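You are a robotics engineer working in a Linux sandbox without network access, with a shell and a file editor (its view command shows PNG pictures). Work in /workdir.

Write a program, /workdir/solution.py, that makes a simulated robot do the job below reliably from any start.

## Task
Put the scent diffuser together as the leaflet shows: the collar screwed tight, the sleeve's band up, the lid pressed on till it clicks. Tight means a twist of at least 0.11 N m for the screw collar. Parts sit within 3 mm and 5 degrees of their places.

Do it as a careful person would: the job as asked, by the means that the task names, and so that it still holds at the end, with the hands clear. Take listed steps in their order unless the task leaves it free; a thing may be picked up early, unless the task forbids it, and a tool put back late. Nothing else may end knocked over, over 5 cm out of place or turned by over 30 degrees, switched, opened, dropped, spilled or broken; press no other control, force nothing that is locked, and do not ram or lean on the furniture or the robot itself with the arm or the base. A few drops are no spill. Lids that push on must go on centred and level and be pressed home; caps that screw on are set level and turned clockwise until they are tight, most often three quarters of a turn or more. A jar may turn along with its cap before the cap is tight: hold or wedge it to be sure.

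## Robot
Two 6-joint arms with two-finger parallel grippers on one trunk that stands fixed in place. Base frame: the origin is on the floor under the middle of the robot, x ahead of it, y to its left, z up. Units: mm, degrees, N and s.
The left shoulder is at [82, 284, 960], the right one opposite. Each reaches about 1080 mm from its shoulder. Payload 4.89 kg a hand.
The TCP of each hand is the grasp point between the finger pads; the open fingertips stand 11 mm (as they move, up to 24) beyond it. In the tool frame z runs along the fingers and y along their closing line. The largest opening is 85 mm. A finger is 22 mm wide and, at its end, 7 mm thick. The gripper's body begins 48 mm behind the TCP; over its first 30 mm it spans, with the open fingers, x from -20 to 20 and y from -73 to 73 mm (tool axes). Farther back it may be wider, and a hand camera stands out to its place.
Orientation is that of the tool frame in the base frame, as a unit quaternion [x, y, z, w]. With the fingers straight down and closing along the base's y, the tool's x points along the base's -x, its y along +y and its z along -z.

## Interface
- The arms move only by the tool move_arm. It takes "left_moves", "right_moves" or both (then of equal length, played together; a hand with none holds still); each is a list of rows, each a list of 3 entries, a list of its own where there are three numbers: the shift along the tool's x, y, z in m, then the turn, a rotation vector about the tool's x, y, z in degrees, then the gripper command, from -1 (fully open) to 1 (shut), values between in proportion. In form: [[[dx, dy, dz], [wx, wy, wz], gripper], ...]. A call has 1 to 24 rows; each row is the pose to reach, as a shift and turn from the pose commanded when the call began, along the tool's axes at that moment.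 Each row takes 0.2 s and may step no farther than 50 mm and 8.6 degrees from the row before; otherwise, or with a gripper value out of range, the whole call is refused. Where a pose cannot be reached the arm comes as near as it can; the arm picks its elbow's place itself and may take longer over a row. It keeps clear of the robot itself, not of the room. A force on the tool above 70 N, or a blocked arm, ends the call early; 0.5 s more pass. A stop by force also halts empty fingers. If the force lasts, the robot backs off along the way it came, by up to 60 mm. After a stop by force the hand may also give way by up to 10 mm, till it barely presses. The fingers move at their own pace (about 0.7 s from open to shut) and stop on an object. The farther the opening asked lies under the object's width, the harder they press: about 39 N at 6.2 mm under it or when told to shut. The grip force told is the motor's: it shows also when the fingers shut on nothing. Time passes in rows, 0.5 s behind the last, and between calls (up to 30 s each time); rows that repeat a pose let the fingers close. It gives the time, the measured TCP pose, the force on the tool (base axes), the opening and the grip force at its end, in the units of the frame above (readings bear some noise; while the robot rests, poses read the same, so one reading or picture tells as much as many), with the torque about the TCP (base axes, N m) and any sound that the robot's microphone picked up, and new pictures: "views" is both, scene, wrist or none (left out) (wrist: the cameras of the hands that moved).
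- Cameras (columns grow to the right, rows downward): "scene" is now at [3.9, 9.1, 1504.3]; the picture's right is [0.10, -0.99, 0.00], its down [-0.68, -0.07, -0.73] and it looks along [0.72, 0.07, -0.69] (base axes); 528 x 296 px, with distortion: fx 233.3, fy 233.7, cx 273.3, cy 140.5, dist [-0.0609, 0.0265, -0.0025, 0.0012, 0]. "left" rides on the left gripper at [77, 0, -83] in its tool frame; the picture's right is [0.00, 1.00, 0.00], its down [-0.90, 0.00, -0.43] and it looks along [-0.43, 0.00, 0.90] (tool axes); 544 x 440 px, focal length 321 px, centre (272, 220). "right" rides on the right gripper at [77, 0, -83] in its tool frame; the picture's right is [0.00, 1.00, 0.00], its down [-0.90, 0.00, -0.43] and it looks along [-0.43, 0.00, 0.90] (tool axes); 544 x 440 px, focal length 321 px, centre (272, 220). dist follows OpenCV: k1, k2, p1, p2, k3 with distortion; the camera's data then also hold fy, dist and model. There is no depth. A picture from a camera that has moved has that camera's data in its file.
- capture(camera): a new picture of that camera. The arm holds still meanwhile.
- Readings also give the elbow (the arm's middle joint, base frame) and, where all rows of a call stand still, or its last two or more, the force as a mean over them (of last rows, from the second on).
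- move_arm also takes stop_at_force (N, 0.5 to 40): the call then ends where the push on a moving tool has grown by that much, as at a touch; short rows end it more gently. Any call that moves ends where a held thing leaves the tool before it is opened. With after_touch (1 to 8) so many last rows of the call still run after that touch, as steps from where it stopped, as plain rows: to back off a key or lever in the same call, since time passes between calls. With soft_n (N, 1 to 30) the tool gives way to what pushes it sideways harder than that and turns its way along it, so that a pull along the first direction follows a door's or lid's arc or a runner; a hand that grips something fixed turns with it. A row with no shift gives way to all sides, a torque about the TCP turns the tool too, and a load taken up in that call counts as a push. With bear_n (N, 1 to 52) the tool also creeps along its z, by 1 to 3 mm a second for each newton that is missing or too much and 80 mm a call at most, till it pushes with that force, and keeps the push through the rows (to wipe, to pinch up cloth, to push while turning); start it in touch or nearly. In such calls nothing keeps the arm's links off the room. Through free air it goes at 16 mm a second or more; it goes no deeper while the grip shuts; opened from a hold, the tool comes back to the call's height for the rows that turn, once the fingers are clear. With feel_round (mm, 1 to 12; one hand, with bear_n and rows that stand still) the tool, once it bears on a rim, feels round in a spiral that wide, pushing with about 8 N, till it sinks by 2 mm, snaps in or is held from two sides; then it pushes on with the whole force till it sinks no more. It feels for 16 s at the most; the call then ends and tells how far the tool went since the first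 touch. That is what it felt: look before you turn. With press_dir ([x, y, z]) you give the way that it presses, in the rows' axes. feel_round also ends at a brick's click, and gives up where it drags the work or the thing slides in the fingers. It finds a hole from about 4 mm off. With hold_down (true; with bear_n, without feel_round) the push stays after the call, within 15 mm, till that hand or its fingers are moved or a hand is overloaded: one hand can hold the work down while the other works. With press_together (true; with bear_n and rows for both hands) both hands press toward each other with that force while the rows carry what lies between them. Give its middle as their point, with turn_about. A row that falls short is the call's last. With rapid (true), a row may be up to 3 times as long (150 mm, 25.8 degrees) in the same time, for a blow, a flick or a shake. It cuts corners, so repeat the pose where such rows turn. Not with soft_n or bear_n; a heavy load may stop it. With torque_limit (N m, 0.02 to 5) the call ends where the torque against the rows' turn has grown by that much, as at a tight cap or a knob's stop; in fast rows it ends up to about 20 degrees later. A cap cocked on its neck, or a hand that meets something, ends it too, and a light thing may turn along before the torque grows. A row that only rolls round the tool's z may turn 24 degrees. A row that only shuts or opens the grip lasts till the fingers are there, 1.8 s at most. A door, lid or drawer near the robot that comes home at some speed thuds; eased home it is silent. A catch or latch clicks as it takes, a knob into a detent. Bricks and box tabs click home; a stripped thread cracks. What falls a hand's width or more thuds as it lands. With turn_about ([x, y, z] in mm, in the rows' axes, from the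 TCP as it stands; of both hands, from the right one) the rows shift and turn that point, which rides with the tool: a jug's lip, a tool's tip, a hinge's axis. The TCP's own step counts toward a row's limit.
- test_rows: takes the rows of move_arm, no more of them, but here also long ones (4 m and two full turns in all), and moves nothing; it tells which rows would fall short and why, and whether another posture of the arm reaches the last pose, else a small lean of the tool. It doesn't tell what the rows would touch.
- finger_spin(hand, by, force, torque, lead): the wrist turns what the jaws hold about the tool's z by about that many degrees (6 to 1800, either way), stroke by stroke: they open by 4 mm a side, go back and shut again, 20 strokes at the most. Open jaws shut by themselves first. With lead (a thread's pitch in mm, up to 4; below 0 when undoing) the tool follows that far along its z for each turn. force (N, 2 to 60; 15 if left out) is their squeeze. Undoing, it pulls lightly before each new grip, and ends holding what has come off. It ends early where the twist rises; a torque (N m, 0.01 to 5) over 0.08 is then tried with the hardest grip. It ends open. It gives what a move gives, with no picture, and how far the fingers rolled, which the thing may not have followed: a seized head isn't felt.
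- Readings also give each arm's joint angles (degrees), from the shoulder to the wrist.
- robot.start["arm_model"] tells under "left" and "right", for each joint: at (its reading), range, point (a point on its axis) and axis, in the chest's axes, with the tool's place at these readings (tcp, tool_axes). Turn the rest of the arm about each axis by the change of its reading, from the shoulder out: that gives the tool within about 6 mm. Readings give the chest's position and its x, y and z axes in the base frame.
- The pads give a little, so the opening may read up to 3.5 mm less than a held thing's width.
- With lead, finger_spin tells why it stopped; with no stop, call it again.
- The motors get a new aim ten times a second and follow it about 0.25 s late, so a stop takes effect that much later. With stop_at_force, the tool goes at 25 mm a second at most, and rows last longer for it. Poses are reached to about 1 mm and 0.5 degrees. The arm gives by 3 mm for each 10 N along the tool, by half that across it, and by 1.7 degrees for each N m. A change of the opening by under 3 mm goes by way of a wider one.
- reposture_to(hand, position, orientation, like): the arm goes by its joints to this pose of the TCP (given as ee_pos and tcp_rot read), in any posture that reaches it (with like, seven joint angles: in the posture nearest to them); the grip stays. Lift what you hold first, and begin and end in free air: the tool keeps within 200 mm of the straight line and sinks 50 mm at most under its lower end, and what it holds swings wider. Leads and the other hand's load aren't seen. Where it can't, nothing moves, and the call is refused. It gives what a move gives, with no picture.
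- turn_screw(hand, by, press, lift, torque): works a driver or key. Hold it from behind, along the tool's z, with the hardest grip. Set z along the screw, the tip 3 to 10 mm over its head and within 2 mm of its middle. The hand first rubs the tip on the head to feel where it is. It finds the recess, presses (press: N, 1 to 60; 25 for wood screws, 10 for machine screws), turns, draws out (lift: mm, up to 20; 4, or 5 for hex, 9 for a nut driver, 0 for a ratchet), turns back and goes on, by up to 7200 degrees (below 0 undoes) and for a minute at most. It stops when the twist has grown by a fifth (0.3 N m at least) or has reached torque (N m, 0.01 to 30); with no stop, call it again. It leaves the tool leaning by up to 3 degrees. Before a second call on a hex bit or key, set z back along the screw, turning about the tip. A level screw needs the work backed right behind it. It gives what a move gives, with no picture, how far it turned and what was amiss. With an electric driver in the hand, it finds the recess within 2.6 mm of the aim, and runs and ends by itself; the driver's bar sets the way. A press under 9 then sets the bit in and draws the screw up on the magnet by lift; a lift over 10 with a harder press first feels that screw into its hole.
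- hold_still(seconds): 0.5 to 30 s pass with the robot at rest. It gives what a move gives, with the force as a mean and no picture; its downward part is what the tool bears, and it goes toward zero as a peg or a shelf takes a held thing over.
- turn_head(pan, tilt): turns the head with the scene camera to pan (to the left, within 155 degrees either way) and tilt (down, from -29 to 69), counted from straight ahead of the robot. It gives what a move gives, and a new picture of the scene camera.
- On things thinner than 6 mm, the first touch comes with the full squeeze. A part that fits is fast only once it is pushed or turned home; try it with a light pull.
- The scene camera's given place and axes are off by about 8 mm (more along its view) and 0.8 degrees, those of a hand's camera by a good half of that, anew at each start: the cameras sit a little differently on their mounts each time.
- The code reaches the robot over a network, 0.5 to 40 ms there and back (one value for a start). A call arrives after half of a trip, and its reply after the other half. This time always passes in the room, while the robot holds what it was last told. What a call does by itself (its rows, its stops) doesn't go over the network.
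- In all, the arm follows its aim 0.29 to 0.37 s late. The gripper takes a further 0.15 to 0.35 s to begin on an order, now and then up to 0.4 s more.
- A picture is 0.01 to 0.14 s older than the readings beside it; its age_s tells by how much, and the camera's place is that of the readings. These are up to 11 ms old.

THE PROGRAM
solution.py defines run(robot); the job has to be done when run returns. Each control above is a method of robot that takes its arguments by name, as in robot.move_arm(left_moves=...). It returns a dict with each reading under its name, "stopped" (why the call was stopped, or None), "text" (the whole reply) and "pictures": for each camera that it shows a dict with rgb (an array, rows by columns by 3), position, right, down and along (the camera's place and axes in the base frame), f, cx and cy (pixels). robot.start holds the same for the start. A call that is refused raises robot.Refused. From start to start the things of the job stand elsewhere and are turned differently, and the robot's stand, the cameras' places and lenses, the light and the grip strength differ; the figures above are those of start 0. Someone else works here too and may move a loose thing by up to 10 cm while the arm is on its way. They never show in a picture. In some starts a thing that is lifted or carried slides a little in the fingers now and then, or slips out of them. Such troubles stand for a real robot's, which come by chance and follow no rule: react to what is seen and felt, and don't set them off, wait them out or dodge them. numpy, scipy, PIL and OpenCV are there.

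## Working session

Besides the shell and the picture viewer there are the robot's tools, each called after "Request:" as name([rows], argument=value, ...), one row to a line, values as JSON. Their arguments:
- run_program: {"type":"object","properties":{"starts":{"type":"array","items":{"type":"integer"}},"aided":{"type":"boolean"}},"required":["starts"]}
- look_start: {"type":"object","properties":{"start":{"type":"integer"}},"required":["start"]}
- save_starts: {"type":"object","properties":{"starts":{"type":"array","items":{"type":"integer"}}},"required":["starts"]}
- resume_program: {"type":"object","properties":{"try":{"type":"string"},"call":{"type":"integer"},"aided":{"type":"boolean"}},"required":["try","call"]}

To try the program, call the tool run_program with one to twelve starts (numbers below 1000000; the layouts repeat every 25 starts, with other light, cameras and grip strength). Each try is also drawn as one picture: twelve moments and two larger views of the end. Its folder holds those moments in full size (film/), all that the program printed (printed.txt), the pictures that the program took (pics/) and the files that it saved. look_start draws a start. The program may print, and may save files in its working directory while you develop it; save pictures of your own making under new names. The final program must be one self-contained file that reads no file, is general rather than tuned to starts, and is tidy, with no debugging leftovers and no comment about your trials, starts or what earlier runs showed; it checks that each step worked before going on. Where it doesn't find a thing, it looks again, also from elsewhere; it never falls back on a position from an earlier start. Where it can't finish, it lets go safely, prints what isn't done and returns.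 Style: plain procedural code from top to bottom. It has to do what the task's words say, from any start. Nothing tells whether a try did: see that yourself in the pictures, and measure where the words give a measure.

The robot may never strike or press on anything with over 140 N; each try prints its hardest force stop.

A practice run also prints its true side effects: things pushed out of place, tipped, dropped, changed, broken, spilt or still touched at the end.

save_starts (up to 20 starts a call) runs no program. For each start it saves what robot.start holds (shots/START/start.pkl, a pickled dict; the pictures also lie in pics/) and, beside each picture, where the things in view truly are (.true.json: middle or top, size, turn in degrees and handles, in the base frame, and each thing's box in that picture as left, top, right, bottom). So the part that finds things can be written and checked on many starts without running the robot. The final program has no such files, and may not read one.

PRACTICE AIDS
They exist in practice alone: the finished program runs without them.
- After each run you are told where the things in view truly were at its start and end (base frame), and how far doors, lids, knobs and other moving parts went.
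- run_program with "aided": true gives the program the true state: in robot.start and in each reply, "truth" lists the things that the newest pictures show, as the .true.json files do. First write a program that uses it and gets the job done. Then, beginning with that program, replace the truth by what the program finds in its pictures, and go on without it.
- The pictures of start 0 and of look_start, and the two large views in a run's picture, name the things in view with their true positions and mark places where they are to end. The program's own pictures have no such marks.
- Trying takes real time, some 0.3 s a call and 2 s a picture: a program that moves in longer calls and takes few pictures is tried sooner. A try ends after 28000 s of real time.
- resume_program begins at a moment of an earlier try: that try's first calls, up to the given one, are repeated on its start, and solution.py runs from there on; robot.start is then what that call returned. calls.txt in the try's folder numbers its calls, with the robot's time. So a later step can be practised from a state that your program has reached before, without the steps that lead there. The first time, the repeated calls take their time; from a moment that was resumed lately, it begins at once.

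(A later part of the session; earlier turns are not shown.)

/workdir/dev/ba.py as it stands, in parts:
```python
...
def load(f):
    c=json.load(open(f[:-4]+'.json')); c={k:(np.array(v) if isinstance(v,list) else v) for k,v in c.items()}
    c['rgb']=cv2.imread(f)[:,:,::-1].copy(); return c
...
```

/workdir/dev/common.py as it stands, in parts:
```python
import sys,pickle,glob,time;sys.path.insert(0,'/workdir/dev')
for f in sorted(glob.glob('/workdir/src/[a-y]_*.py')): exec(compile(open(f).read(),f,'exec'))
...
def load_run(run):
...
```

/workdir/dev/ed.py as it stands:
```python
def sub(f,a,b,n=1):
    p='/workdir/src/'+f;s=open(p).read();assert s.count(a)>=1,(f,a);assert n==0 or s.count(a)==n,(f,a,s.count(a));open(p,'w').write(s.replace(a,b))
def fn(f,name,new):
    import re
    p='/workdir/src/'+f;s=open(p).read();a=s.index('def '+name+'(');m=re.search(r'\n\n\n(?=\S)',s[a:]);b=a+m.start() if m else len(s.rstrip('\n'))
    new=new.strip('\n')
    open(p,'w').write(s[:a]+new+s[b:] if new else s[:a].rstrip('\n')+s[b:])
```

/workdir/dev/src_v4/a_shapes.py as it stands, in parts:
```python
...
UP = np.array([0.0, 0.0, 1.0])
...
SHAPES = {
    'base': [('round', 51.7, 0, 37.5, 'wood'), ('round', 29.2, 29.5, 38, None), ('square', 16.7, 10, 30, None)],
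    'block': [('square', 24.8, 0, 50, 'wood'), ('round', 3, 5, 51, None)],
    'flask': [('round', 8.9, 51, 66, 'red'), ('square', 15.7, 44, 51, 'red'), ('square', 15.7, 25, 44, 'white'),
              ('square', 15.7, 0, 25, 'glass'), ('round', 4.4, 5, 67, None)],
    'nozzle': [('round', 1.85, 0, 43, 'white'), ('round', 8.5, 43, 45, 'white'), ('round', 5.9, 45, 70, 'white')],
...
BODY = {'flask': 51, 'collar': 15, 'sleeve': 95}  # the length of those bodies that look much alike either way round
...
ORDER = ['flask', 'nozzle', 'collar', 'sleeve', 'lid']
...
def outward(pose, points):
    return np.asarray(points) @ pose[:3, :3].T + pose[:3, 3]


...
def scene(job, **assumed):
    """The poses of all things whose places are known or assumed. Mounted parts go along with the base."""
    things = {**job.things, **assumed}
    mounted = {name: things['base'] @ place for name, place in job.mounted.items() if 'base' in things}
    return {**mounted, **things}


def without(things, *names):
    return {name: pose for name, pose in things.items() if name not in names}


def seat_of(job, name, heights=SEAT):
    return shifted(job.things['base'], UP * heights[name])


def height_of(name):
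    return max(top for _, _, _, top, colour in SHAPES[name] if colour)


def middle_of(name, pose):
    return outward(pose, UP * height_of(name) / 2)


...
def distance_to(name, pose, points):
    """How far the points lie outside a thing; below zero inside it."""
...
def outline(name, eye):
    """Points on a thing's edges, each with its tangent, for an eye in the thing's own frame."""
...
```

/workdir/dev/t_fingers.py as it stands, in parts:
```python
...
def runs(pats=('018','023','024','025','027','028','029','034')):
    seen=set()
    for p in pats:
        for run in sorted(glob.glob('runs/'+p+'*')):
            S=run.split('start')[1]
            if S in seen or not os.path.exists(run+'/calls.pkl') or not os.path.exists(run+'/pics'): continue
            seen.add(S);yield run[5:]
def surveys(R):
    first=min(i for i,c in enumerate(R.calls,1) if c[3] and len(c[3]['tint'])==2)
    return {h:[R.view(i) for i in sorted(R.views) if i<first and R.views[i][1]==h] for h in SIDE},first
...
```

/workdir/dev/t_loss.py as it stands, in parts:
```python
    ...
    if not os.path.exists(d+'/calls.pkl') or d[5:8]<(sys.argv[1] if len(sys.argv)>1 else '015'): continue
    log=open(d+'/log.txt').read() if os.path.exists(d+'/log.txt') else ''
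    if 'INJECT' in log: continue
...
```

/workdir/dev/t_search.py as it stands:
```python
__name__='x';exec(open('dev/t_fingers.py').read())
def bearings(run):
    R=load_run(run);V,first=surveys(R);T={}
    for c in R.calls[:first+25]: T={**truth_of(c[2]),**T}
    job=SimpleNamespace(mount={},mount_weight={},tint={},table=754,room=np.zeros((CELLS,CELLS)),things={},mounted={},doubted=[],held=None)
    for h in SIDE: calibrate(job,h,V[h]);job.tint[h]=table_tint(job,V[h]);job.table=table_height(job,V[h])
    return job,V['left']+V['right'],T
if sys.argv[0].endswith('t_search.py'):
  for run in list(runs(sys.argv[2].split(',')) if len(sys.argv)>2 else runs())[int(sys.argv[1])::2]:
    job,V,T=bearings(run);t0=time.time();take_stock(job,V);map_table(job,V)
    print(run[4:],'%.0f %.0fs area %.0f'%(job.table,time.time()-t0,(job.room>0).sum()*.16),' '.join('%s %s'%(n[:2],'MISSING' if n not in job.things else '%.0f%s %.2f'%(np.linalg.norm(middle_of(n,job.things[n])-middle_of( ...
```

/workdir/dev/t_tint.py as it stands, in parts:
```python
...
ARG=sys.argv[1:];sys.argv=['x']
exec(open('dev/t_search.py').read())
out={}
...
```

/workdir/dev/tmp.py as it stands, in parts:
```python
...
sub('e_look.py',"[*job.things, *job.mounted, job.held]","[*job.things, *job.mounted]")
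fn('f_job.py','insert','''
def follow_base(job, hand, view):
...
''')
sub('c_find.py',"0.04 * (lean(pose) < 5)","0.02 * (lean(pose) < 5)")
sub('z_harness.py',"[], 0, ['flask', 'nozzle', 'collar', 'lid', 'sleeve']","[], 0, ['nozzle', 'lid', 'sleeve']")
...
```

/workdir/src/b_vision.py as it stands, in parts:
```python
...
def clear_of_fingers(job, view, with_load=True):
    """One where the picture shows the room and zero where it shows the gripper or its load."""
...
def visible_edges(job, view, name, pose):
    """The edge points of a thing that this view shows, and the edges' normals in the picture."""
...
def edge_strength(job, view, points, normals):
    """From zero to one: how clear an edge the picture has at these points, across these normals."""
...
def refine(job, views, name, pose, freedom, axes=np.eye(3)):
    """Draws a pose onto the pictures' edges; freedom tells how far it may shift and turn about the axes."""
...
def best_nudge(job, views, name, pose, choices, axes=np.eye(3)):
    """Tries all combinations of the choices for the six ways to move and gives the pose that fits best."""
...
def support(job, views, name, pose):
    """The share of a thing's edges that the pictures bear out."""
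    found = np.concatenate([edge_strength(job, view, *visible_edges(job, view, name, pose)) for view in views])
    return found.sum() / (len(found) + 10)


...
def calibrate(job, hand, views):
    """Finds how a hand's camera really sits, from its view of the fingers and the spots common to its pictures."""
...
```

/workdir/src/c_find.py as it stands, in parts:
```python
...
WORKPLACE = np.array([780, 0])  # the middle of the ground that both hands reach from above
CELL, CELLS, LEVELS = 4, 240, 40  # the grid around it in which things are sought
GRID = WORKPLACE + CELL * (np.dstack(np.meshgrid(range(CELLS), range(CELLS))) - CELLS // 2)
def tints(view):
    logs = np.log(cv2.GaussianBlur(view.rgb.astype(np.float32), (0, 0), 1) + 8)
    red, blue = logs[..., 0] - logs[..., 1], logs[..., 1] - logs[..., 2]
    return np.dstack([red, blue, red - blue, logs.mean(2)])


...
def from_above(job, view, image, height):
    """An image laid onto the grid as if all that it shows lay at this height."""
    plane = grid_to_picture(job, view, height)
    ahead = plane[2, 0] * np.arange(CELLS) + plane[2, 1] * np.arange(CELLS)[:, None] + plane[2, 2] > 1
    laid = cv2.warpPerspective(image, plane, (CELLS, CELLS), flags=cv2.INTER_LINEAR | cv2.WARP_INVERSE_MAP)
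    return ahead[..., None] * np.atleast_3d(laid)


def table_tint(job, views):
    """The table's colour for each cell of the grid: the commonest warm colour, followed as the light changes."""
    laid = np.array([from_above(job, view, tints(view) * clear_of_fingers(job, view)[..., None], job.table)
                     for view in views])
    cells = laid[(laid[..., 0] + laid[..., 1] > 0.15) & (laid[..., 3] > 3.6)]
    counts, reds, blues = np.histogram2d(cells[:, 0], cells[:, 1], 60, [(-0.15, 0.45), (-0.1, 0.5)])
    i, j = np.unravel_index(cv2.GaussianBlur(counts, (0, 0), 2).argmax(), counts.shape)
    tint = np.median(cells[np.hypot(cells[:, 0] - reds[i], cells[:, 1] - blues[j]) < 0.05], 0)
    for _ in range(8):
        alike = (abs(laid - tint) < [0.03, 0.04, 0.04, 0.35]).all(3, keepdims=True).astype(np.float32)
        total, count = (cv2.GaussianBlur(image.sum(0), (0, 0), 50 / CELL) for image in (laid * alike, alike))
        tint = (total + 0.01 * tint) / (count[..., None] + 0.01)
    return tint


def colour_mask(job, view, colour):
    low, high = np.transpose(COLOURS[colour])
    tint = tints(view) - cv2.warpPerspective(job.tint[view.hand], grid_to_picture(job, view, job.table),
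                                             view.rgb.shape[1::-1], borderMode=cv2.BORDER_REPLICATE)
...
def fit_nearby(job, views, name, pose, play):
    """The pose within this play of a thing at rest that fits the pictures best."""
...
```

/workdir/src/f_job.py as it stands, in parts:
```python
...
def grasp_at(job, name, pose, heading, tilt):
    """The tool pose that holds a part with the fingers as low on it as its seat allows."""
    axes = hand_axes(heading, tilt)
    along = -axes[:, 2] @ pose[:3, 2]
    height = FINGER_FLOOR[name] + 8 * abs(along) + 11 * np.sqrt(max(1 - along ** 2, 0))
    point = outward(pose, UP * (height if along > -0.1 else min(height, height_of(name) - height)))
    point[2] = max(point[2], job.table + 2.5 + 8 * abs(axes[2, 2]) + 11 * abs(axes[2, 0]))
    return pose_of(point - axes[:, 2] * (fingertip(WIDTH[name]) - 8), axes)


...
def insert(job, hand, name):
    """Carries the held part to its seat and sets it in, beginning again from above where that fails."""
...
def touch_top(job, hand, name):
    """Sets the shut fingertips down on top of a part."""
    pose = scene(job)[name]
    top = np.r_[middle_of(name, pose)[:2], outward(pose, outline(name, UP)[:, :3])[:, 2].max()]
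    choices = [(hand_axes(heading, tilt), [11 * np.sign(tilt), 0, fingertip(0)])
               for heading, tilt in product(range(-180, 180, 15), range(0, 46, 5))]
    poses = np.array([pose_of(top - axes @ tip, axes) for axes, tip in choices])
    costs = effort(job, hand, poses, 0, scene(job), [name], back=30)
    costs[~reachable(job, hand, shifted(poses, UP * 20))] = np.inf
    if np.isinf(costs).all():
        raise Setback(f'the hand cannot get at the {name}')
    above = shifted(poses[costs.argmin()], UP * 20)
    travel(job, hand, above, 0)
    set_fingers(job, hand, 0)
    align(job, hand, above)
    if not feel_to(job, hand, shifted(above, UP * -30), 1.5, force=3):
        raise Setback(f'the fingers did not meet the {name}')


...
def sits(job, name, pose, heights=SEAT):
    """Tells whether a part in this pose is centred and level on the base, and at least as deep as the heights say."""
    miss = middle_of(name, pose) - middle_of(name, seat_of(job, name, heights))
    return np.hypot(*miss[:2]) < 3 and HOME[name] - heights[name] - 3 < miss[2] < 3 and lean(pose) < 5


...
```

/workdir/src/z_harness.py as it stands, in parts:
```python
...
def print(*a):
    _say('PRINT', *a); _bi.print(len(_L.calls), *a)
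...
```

```bash
cd /workdir && python3 - <<'E'
import sys;sys.path.insert(0,'/workdir/dev')
from ed import *
fn('c_find.py','table_tint','''
def table_tint(job, views):
    """The table's colour for each cell of the grid: the commonest warm one nearby, followed as the light changes."""
    laid = np.array([from_above(job, view, tints(view) * clear_of_fingers(job, view)[..., None], job.table)
                     for view in views])
    lit = laid[..., 3] > 3.6
    cells, weights = laid[lit], (lit * np.exp(-(np.linalg.norm(GRID - WORKPLACE, axis=2) / 170) ** 2))[lit]
    red, blue = cells[:, 0], cells[:, 1]
    weights *= red + blue > np.percentile(red + blue, 25) + 0.08
    counts, reds, blues = np.histogram2d(red, blue, 80, [(-0.3, 0.5)] * 2, weights=weights)
    i, j = np.unravel_index(cv2.GaussianBlur(counts, (0, 0), 2).argmax(), counts.shape)
    tint = np.median(cells[np.hypot(red - reds[i], blue - blues[j]) < 0.05], 0)
    for _ in range(8):
        alike = (abs(laid - tint) < [0.03, 0.04, 0.04, 0.35]).all(3, keepdims=True).astype(np.float32)
        total, count = (cv2.GaussianBlur(image.sum(0), (0, 0), 50 / CELL) for image in (laid * alike, alike))
        tint = (total + 0.01 * tint) / (count[..., None] + 0.01)
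    return tint
''')
sub('f_job.py',"""    point = outward(pose, UP * (height if along > -0.1 else min(height, height_of(name) - height)))
""","""    if name in BODY:  # taken from its foot's side, the hold moves toward the foot
        height += min(along, 0) * max(2 * height - height_of(name), 0)
    point = outward(pose, UP * height)
""")
sub('f_job.py','''    """Sets the shut fingertips down on top of a part."""
    pose = scene(job)[name]
    top = np.r_[middle_of(name, pose)[:2], outward(pose, outline(name, UP)[:, :3])[:, 2].max()]
''','''    """Sets the shut fingertips down on top of a part, over its widest piece."""
    pose = scene(job)[name]
    widest = UP * np.mean(max(SHAPES[name], key=lambda piece: piece[1])[2:4])
    top = np.r_[outward(pose, widest)[:2], outward(pose, outline(name, UP)[:, :3])[:, 2].max()]
''')
E
cat > dev/t_seat.py <<'E'
import sys,re
ARG=sys.argv[1:];sys.argv=['x']
exec(open('dev/t_search.py').read())
out=[]
def own_support(job,views,name,pose):
    found=[]
    for v in views:
        P,N=visible_edges(job,v,name,pose)
        keep=np.min([distance_to(o,w,P) for o,w in without(scene(job),name).items()],0)>3
        found.append(edge_strength(job,v,P[keep],N[keep]))
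    found=np.concatenate(found);return found.sum()/(len(found)+10)
def fit(job,views,name):
    near = np.arange(-3, 3.1, 1)
    pose = best_nudge(job, views, name, seat_of(job, name), [near, near, np.arange(-8, 9, 1), [0], [0], [0]])
    pose = refine(job, views, name, pose, [2, 2, 2, 1, 1, 2])
    return support(job,views,name,pose),own_support(job,views,name,pose),sits(job,name,pose)
for run in list(runs(['029','034','028']))[int(ARG[0])::2]:
    R=load_run(run)
    for m in re.finditer(r'^ *(\d+) +\d+ check_seat (\w+) off',open(R.dir+'/log.txt').read(),re.M):
        i,name=int(m[1]),m[2];job=R.job(i+1);vs=[R.view(k) for k in sorted(R.views) if k<=i][-2:] if 0 else [R.view(k) for k in [k for k in sorted(R.views) if k<=i][-2:]]
        if run[:3]=='028':
            V,_=surveys(R);calibrate(job,vs[0].hand,V[vs[0].hand]);job.things['base'][2,3]=739.6;job.things['base']=fit_nearby(job,vs,'base',job.things['base'],4.5)
        out.append((name,True,run,*fit(job,vs,name)))
        if name!='lid':
            nxt=ORDER[ORDER.index(name)+1];out.append((nxt,False,run,*fit(job,vs,nxt)))
pickle.dump(out,open('/tmp/seat%s.pkl'%ARG[0],'wb'))
E
export OMP_NUM_THREADS=1; (python3 dev/t_seat.py 0 & python3 dev/t_seat.py 1; wait); python3 - <<'E'
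import pickle,numpy as np
np.set_printoptions(precision=2,suppress=True)
D=pickle.load(open('/tmp/seat0.pkl','rb'))+pickle.load(open('/tmp/seat1.pkl','rb'))
for n in ['flask','nozzle','collar','sleeve','lid']:
    for t in (True,False):
        A=np.array([d[3:] for d in D if d[0]==n and d[1]==t],float)
        if len(A): print(n,t,len(A),'all',np.percentile(A[:,0],[0,10,50,90,100]),'own',np.percentile(A[:,1],[0,10,50,90,100]),'sits',A[:,2].mean().round(2))
E
```

```text
Traceback (most recent call last):
  File "/workdir/dev/t_seat.py", line 22, in <module>
    V,_=surveys(R);calibrate(job,vs[0].hand,V[vs[0].hand]);job.things['base'][2,3]=739.6;job.things['base']=fit_nearby(job,vs,'base',job.things['base'],4.5)
                   ~~~~~~~~~^^^^^^^^^^^^^^^^^^^^^^^^^^^^^^
  File "/workdir/src/b_vision.py", line 199, in calibrate
    job.mount_weight[hand] = fit.jac.T @ fit.jac / 4 + np.diag(spread ** -2.0)
    ^^^^^^^^^^^^^^^^
AttributeError: 'types.SimpleNamespace' object has no attribute 'mount_weight'
Traceback (most recent call last):
  File "/workdir/dev/t_seat.py", line 22, in <module>
    V,_=surveys(R);calibrate(job,vs[0].hand,V[vs[0].hand]);job.things['base'][2,3]=739.6;job.things['base']=fit_nearby(job,vs,'base',job.things['base'],4.5)
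                   ~~~~~~~~~^^^^^^^^^^^^^^^^^^^^^^^^^^^^^^
  File "/workdir/src/b_vision.py", line 199, in calibrate
    job.mount_weight[hand] = fit.jac.T @ fit.jac / 4 + np.diag(spread ** -2.0)
    ^^^^^^^^^^^^^^^^
AttributeError: 'types.SimpleNamespace' object has no attribute 'mount_weight'
Traceback (most recent call last):
  File "<stdin>", line 3, in <module>
FileNotFoundError: [Errno 2] No such file or directory: '/tmp/seat0.pkl'
```

```bash
cd /workdir && sed -i "s/V,_=surveys(R);calibrate/V,_=surveys(R);job.mount_weight={};calibrate/; s/runs(\['029','034','028'\])/runs(['029','034'])/" dev/t_seat.py && export OMP_NUM_THREADS=1; (python3 dev/t_seat.py 0 & python3 dev/t_seat.py 1; wait); cat > /tmp/s.py <<'E'
import pickle,numpy as np
np.set_printoptions(precision=2,suppress=True)
D=pickle.load(open('/tmp/seat0.pkl','rb'))+pickle.load(open('/tmp/seat1.pkl','rb'))
for n in ['flask','nozzle','collar','sleeve','lid']:
    for t in (True,False):
        A=np.array([d[3:] for d in D if d[0]==n and d[1]==t],float)
        if len(A): print(n,t,len(A),'all',np.percentile(A[:,0],[0,10,50,90,100]),'own',np.percentile(A[:,1],[0,10,50,90,100]),'sits',A[:,2].mean().round(2))
E
python3 /tmp/s.py
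```

```text
flask True 18 all [0.75 0.77 0.83 0.85 0.88] own [0.74 0.79 0.84 0.86 0.88] sits 1.0
nozzle True 17 all [0.77 0.78 0.82 0.85 0.86] own [0.7  0.73 0.79 0.82 0.84] sits 1.0
nozzle False 18 all [0.29 0.41 0.51 0.53 0.55] own [0.02 0.09 0.13 0.15 0.16] sits 0.78
collar True 35 all [0.73 0.75 0.83 0.88 0.88] own [0.73 0.74 0.84 0.88 0.9 ] sits 1.0
collar False 17 all [0.4  0.46 0.53 0.61 0.62] own [0.26 0.33 0.45 0.57 0.59] sits 0.06
sleeve True 17 all [0.78 0.83 0.88 0.91 0.92] own [0.78 0.82 0.88 0.91 0.92] sits 1.0
sleeve False 35 all [0.18 0.18 0.21 0.26 0.29] own [0.16 0.16 0.19 0.23 0.25] sits 0.06
lid True 17 all [0.54 0.62 0.68 0.76 0.77] own [0.47 0.56 0.62 0.72 0.74] sits 1.0
lid False 17 all [0.44 0.45 0.5  0.54 0.54] own [0.04 0.05 0.07 0.33 0.42] sits 0.0
```

```bash
cd /workdir && ls src dev && wc -l src/*.py && cat src/z_harness.py
```

```text
dev:
ba.py
build.sh
cal2.py
cam.py
common.py
d1.py
d2.py
d3.py
d4.py
d5.py
d6.py
d7.py
d8.py
d9.py
e1.py
e10.py
e11.py
e12.py
e2.py
e3.py
e4.py
e5.py
e6.py
e7.py
e8.py
e9.py
ed.py
ev.sh
fk.py
inhand.pkl
lib0.py
lib1.py
m.png
m1.png
m2.png
meas.py
mk_replay.py
mont.py
o.png
o1.txt
plot.py
slides.py
src_v1
src_v2
src_v3
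src_v4
summ.py
t_arm.py
t_cal.py
t_fingers.py
t_loss.py
t_plan.py
t_room.py
t_search.py
t_seat.py
t_slide.py
t_tint.py
tmp.py
tr.py
tw.py
v1.py
v2.py

src:
a_shapes.py
b_vision.py
c_find.py
d_move.py
e_look.py
f_job.py
z_harness.py
  205 src/a_shapes.py
  221 src/b_vision.py
  250 src/c_find.py
  234 src/d_move.py
  151 src/e_look.py
  538 src/f_job.py
  111 src/z_harness.py
 1710 total


# ================================================================ DEV HARNESS
import pickle as _pk, time as _tm, traceback as _tb, builtins as _bi
np.set_printoptions(precision=2, suppress=True, linewidth=200)
_DROPS, _SEED, _LAY = ['flask', 'collar'], 2, []
_L = SimpleNamespace(calls=[], notes=[], job=None, f=None, truth={}, seen={}, quiet=False)
_TN = {'diffuser base': 'base', 'square flask': 'flask', 'mist nozzle': 'nozzle', 'drying block': 'block', 'screw collar': 'collar', 'diffuser sleeve': 'sleeve', 'diffuser lid': 'lid'}
def _say(*a):
    _L.f.write('%3d %5.0f ' % (len(_L.calls), _L.clock) + ' '.join(str(x) for x in a) + '\n'); _L.f.flush()
def print(*a):
    _say('PRINT', *a); _bi.print(len(_L.calls), *a)
def _watch(j, h, r):
    for t in r.get('truth') or []:
        n = _TN.get(t['name'])
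        if n is None or j is None: continue
        held = j.held == n
        c = inward(tool_pose(r, h), t['centre']) if held else np.array(t['centre'])
        o = _L.seen.get(n)
        if o and o[0] == held and np.linalg.norm(c - o[1]) > 2.5 and not (n == 'collar' and n in j.mounted):
            _say('!! TRUTH', n, 'slid' if held else 'moved', (c - o[1]).round(1), 'to', t['centre'], 'tilt', o[2], '->', t['tilt'], 'down', -tool_pose(r, h)[2, :3] if held else '')
            o = None
        if not o or o[0] != held: _L.seen[n] = held, c, t['tilt']
class _Robot:
    def __init__(s, r): s.r, s.start, s.Refused = r, r.start, r.Refused
    def __getattr__(s, n):
        def call(**k):
            if n == 'move_arm' and _L.job and _L.job.held in _L.drops:
                d = _L.drops[_L.job.held]; d[0] -= 1
                rows = k.get('left_moves') or k.get('right_moves')
                if d[0] <= 0 and len(rows) > 6:
                    i = int(2 + d[1] * (len(rows) - 5))
                    for row in rows[i:i + 2]: row[2] = 1 - 2 * (WIDTH[_L.job.held] + 9) / 85
                    _say('INJECT', _L.job.held, 'row', i, 'of', len(rows), 'call', d[2]); del _L.drops[_L.job.held]
            if _L.clock > 1900: raise RuntimeError('harness time cap')
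            r = getattr(s.r, n)(**k)
            q = {a: b for a, b in r.items() if a not in ('pictures', 'arm_model')}
            q['pictures'] = {c: {a: b for a, b in p.items() if a != 'rgb'} for c, p in (r.get('pictures') or {}).items()}
            j = _L.job
            st = j and dict(things={a: b.copy() for a, b in j.things.items()}, mount=dict(j.mount), held=j.held, grasp=j.grasp, tint=dict(j.tint), table=j.table, corner=getattr(j,'corner',None), mounted={a: b.copy() for a, b in j.mounted.items()}, level=dict(j.level), active=j.active)
            _L.calls.append((n, k, q, st)); _L.clock = r.get('clock', _L.clock)
            for t in r.get('truth') or []:
                if t['name'] in _TN: _L.truth[_TN[t['name']]] = t
            h = 'left' if 'left_moves' in k else 'right'
            _watch(j, h, r)
            if n == 'move_arm' and (r['stopped'] or r.get('heard') or ('bear_n' in k and 'torque_limit' not in k)):
                _say('   call', h, r[h + '_ee_pos'], 'F', r[h + '_force'], 'T', r[h + '_wrist_torque'], 'gap', r[h + '_finger_gap'], r.get('heard') or '', (r['stopped'] or '').split('): ')[-1][:32], {a: b for a, b in k.items() if a in ('bear_n', 'feel_round')} or '')
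            return r
        return call
def _err(name, pose):
    t = _L.truth.get(name)
    if t is None or pose is None: return None
    return '%s lean %.1f/%s' % ((middle_of(name, pose) - t['centre']).round(1), lean(pose), t['tilt']) + (' yaw %.1f' % wrapped(bearing(pose[:, 0]) - t['yaw'], 90) if name in ('base', 'flask', 'block') else '')
def _wrap(name, after):
    f = globals()[name]
    def g(*a, **k):
        if isinstance(a[0], SimpleNamespace): _L.job = a[0]
        t0 = _tm.process_time(); r = f(*a, **k)
        try:
            m = after(r, *a)
            if m is not None: _say(name, m, '(%.0fs)' % (_tm.process_time() - t0) if _tm.process_time() - t0 > 2 else '')
        except Exception as e: _say(name, 'note failed', repr(e))
        return r
    globals()[name] = g
_wrap('use', lambda r, j, h: None)
_wrap('table_height', lambda r, j, v: r)
_wrap('search', lambda r, j, v, n: '%s %s %s' % (n, _err(n, r), r is not None and '%.2f' % support(j, v, n, r)))
_wrap('measure', lambda r, j, v, n, p: None if p == 9 else '%s %s %.2f' % (n, _err(n, r), support(j, v, n, j.things[n] if r is None else r)))
_wrap('gone', lambda r, j, v, n: '%s %s %s' % (n, _err(n, j.things[n]), len(v)) if r else None)
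_wrap('calibrate_on_parts', lambda r, j, h, v: '%s %s ' % (h, step_of(j.mount[h])) + ' '.join('%s%s' % (n[:2], (middle_of(n, p) - _L.truth[n]['centre']).round(1)) for n, p in j.things.items() if n in _L.truth))
_wrap('plan_mounting', lambda r, j, n, *a: None if _L.quiet else '%s %s' % (n, r and (r.hand, round(r.cost), round(r.heading), r.tilt)))
_ps = plan_stopover
def plan_stopover(j, n, p, up=False):
    if up: return _ps(j, n, p, up)
    _L.quiet = True; t0 = _tm.process_time()
    try: r = _ps(j, n, p)
    finally: _L.quiet = False
    _say('plan_stopover', n, r and (r[0].hand, round(r[0].cost), round(r[0].heading), r[0].tilt, r[1][:3, 3], r[1][:3, 2]), '(%.0fs)' % (_tm.process_time() - t0))
    return r
_wrap('plan_strokes', lambda r, j, c: r)
_wrap('turn_collar', lambda r, j, h, c, sw, rate, tw: '%s %s grip %s' % (r, tw, j.reply[h + '_finger_force']) if rate < 5 else None)
_wrap('pick_up', lambda r, j, n, p: '%s %s gap %s' % (n, _err(n, here(j, p.hand) @ j.grasp), j.reply[p.hand + '_finger_gap']))
_wrap('follow_slide', lambda r, j, v: '%s %s %s %.2f' % (j.held, r, _err(j.held, v.tool @ j.grasp), support(j, [v], j.held, v.tool @ j.grasp)))
_wrap('insert', lambda r, j, h, n: '%s off seat %s' % (n, ((here(j, h) @ j.grasp) - seat_of(j, n))[:3, 3]))
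_wrap('examine', lambda r, j, n: '%s %s' % (n, _err(n, j.things[n])))
_wrap('drag_clear', lambda r, j, n: n)
_wrap('set_down', lambda r, j, h, g: 'done')
_wrap('check_seat', lambda r, j, h, n, H=SEAT: '%s off %s truth %s' % (n, middle_of(n, scene(j)[n]) - middle_of(n, seat_of(j, n, H)), _err(n, scene(j)[n])))
_mount = mount
def mount(job, name):
    if name in _LAY and name in job.things:
        _LAY.remove(name)
        ways = ways_to_take(job, name, job.things[name])
        rests = [rest for spot in roomy_spots(job, name)[:3] for rest in rests_at(name, spot) if lies(rest)]
        for k in _L.g.permutation(len(rests)):
            plan = plan_transfer(job, name, ways, rests[k], RISE[name])
            if plan and plan.cost < 330:
                _say('LAY', name, round(plan.cost), plan.hand, plan.tilt, middle_of(name, rests[k]), bearing(rests[k][:, 2]))
                pick_up(job, name, plan); set_down(job, plan.hand, [rests[k]])
                job.focus = job.things.pop(name)[:3, 3]; seek(job, name); drag_clear(job, name)
                break
    return _mount(job, name)
_run = run
def run(robot):
    _L.f, _L.clock = open('log.txt', 'w'), 0
    g = _L.g = np.random.default_rng(int(abs(sum(robot.start['left_ee_pos']) * 10)) + _SEED)
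    _L.drops = {n: [c, g.uniform(), c] for n in _DROPS for c in [g.choice([1, 1, 2])]}
    try: _run(_Robot(robot))
    except Exception: _say(_tb.format_exc()); _bi.print(_tb.format_exc()[-600:])
    _say('END cpu %.0f' % _tm.process_time())
    _pk.dump((_L.calls, _L.job.room), open('calls.pkl', 'wb'))
```

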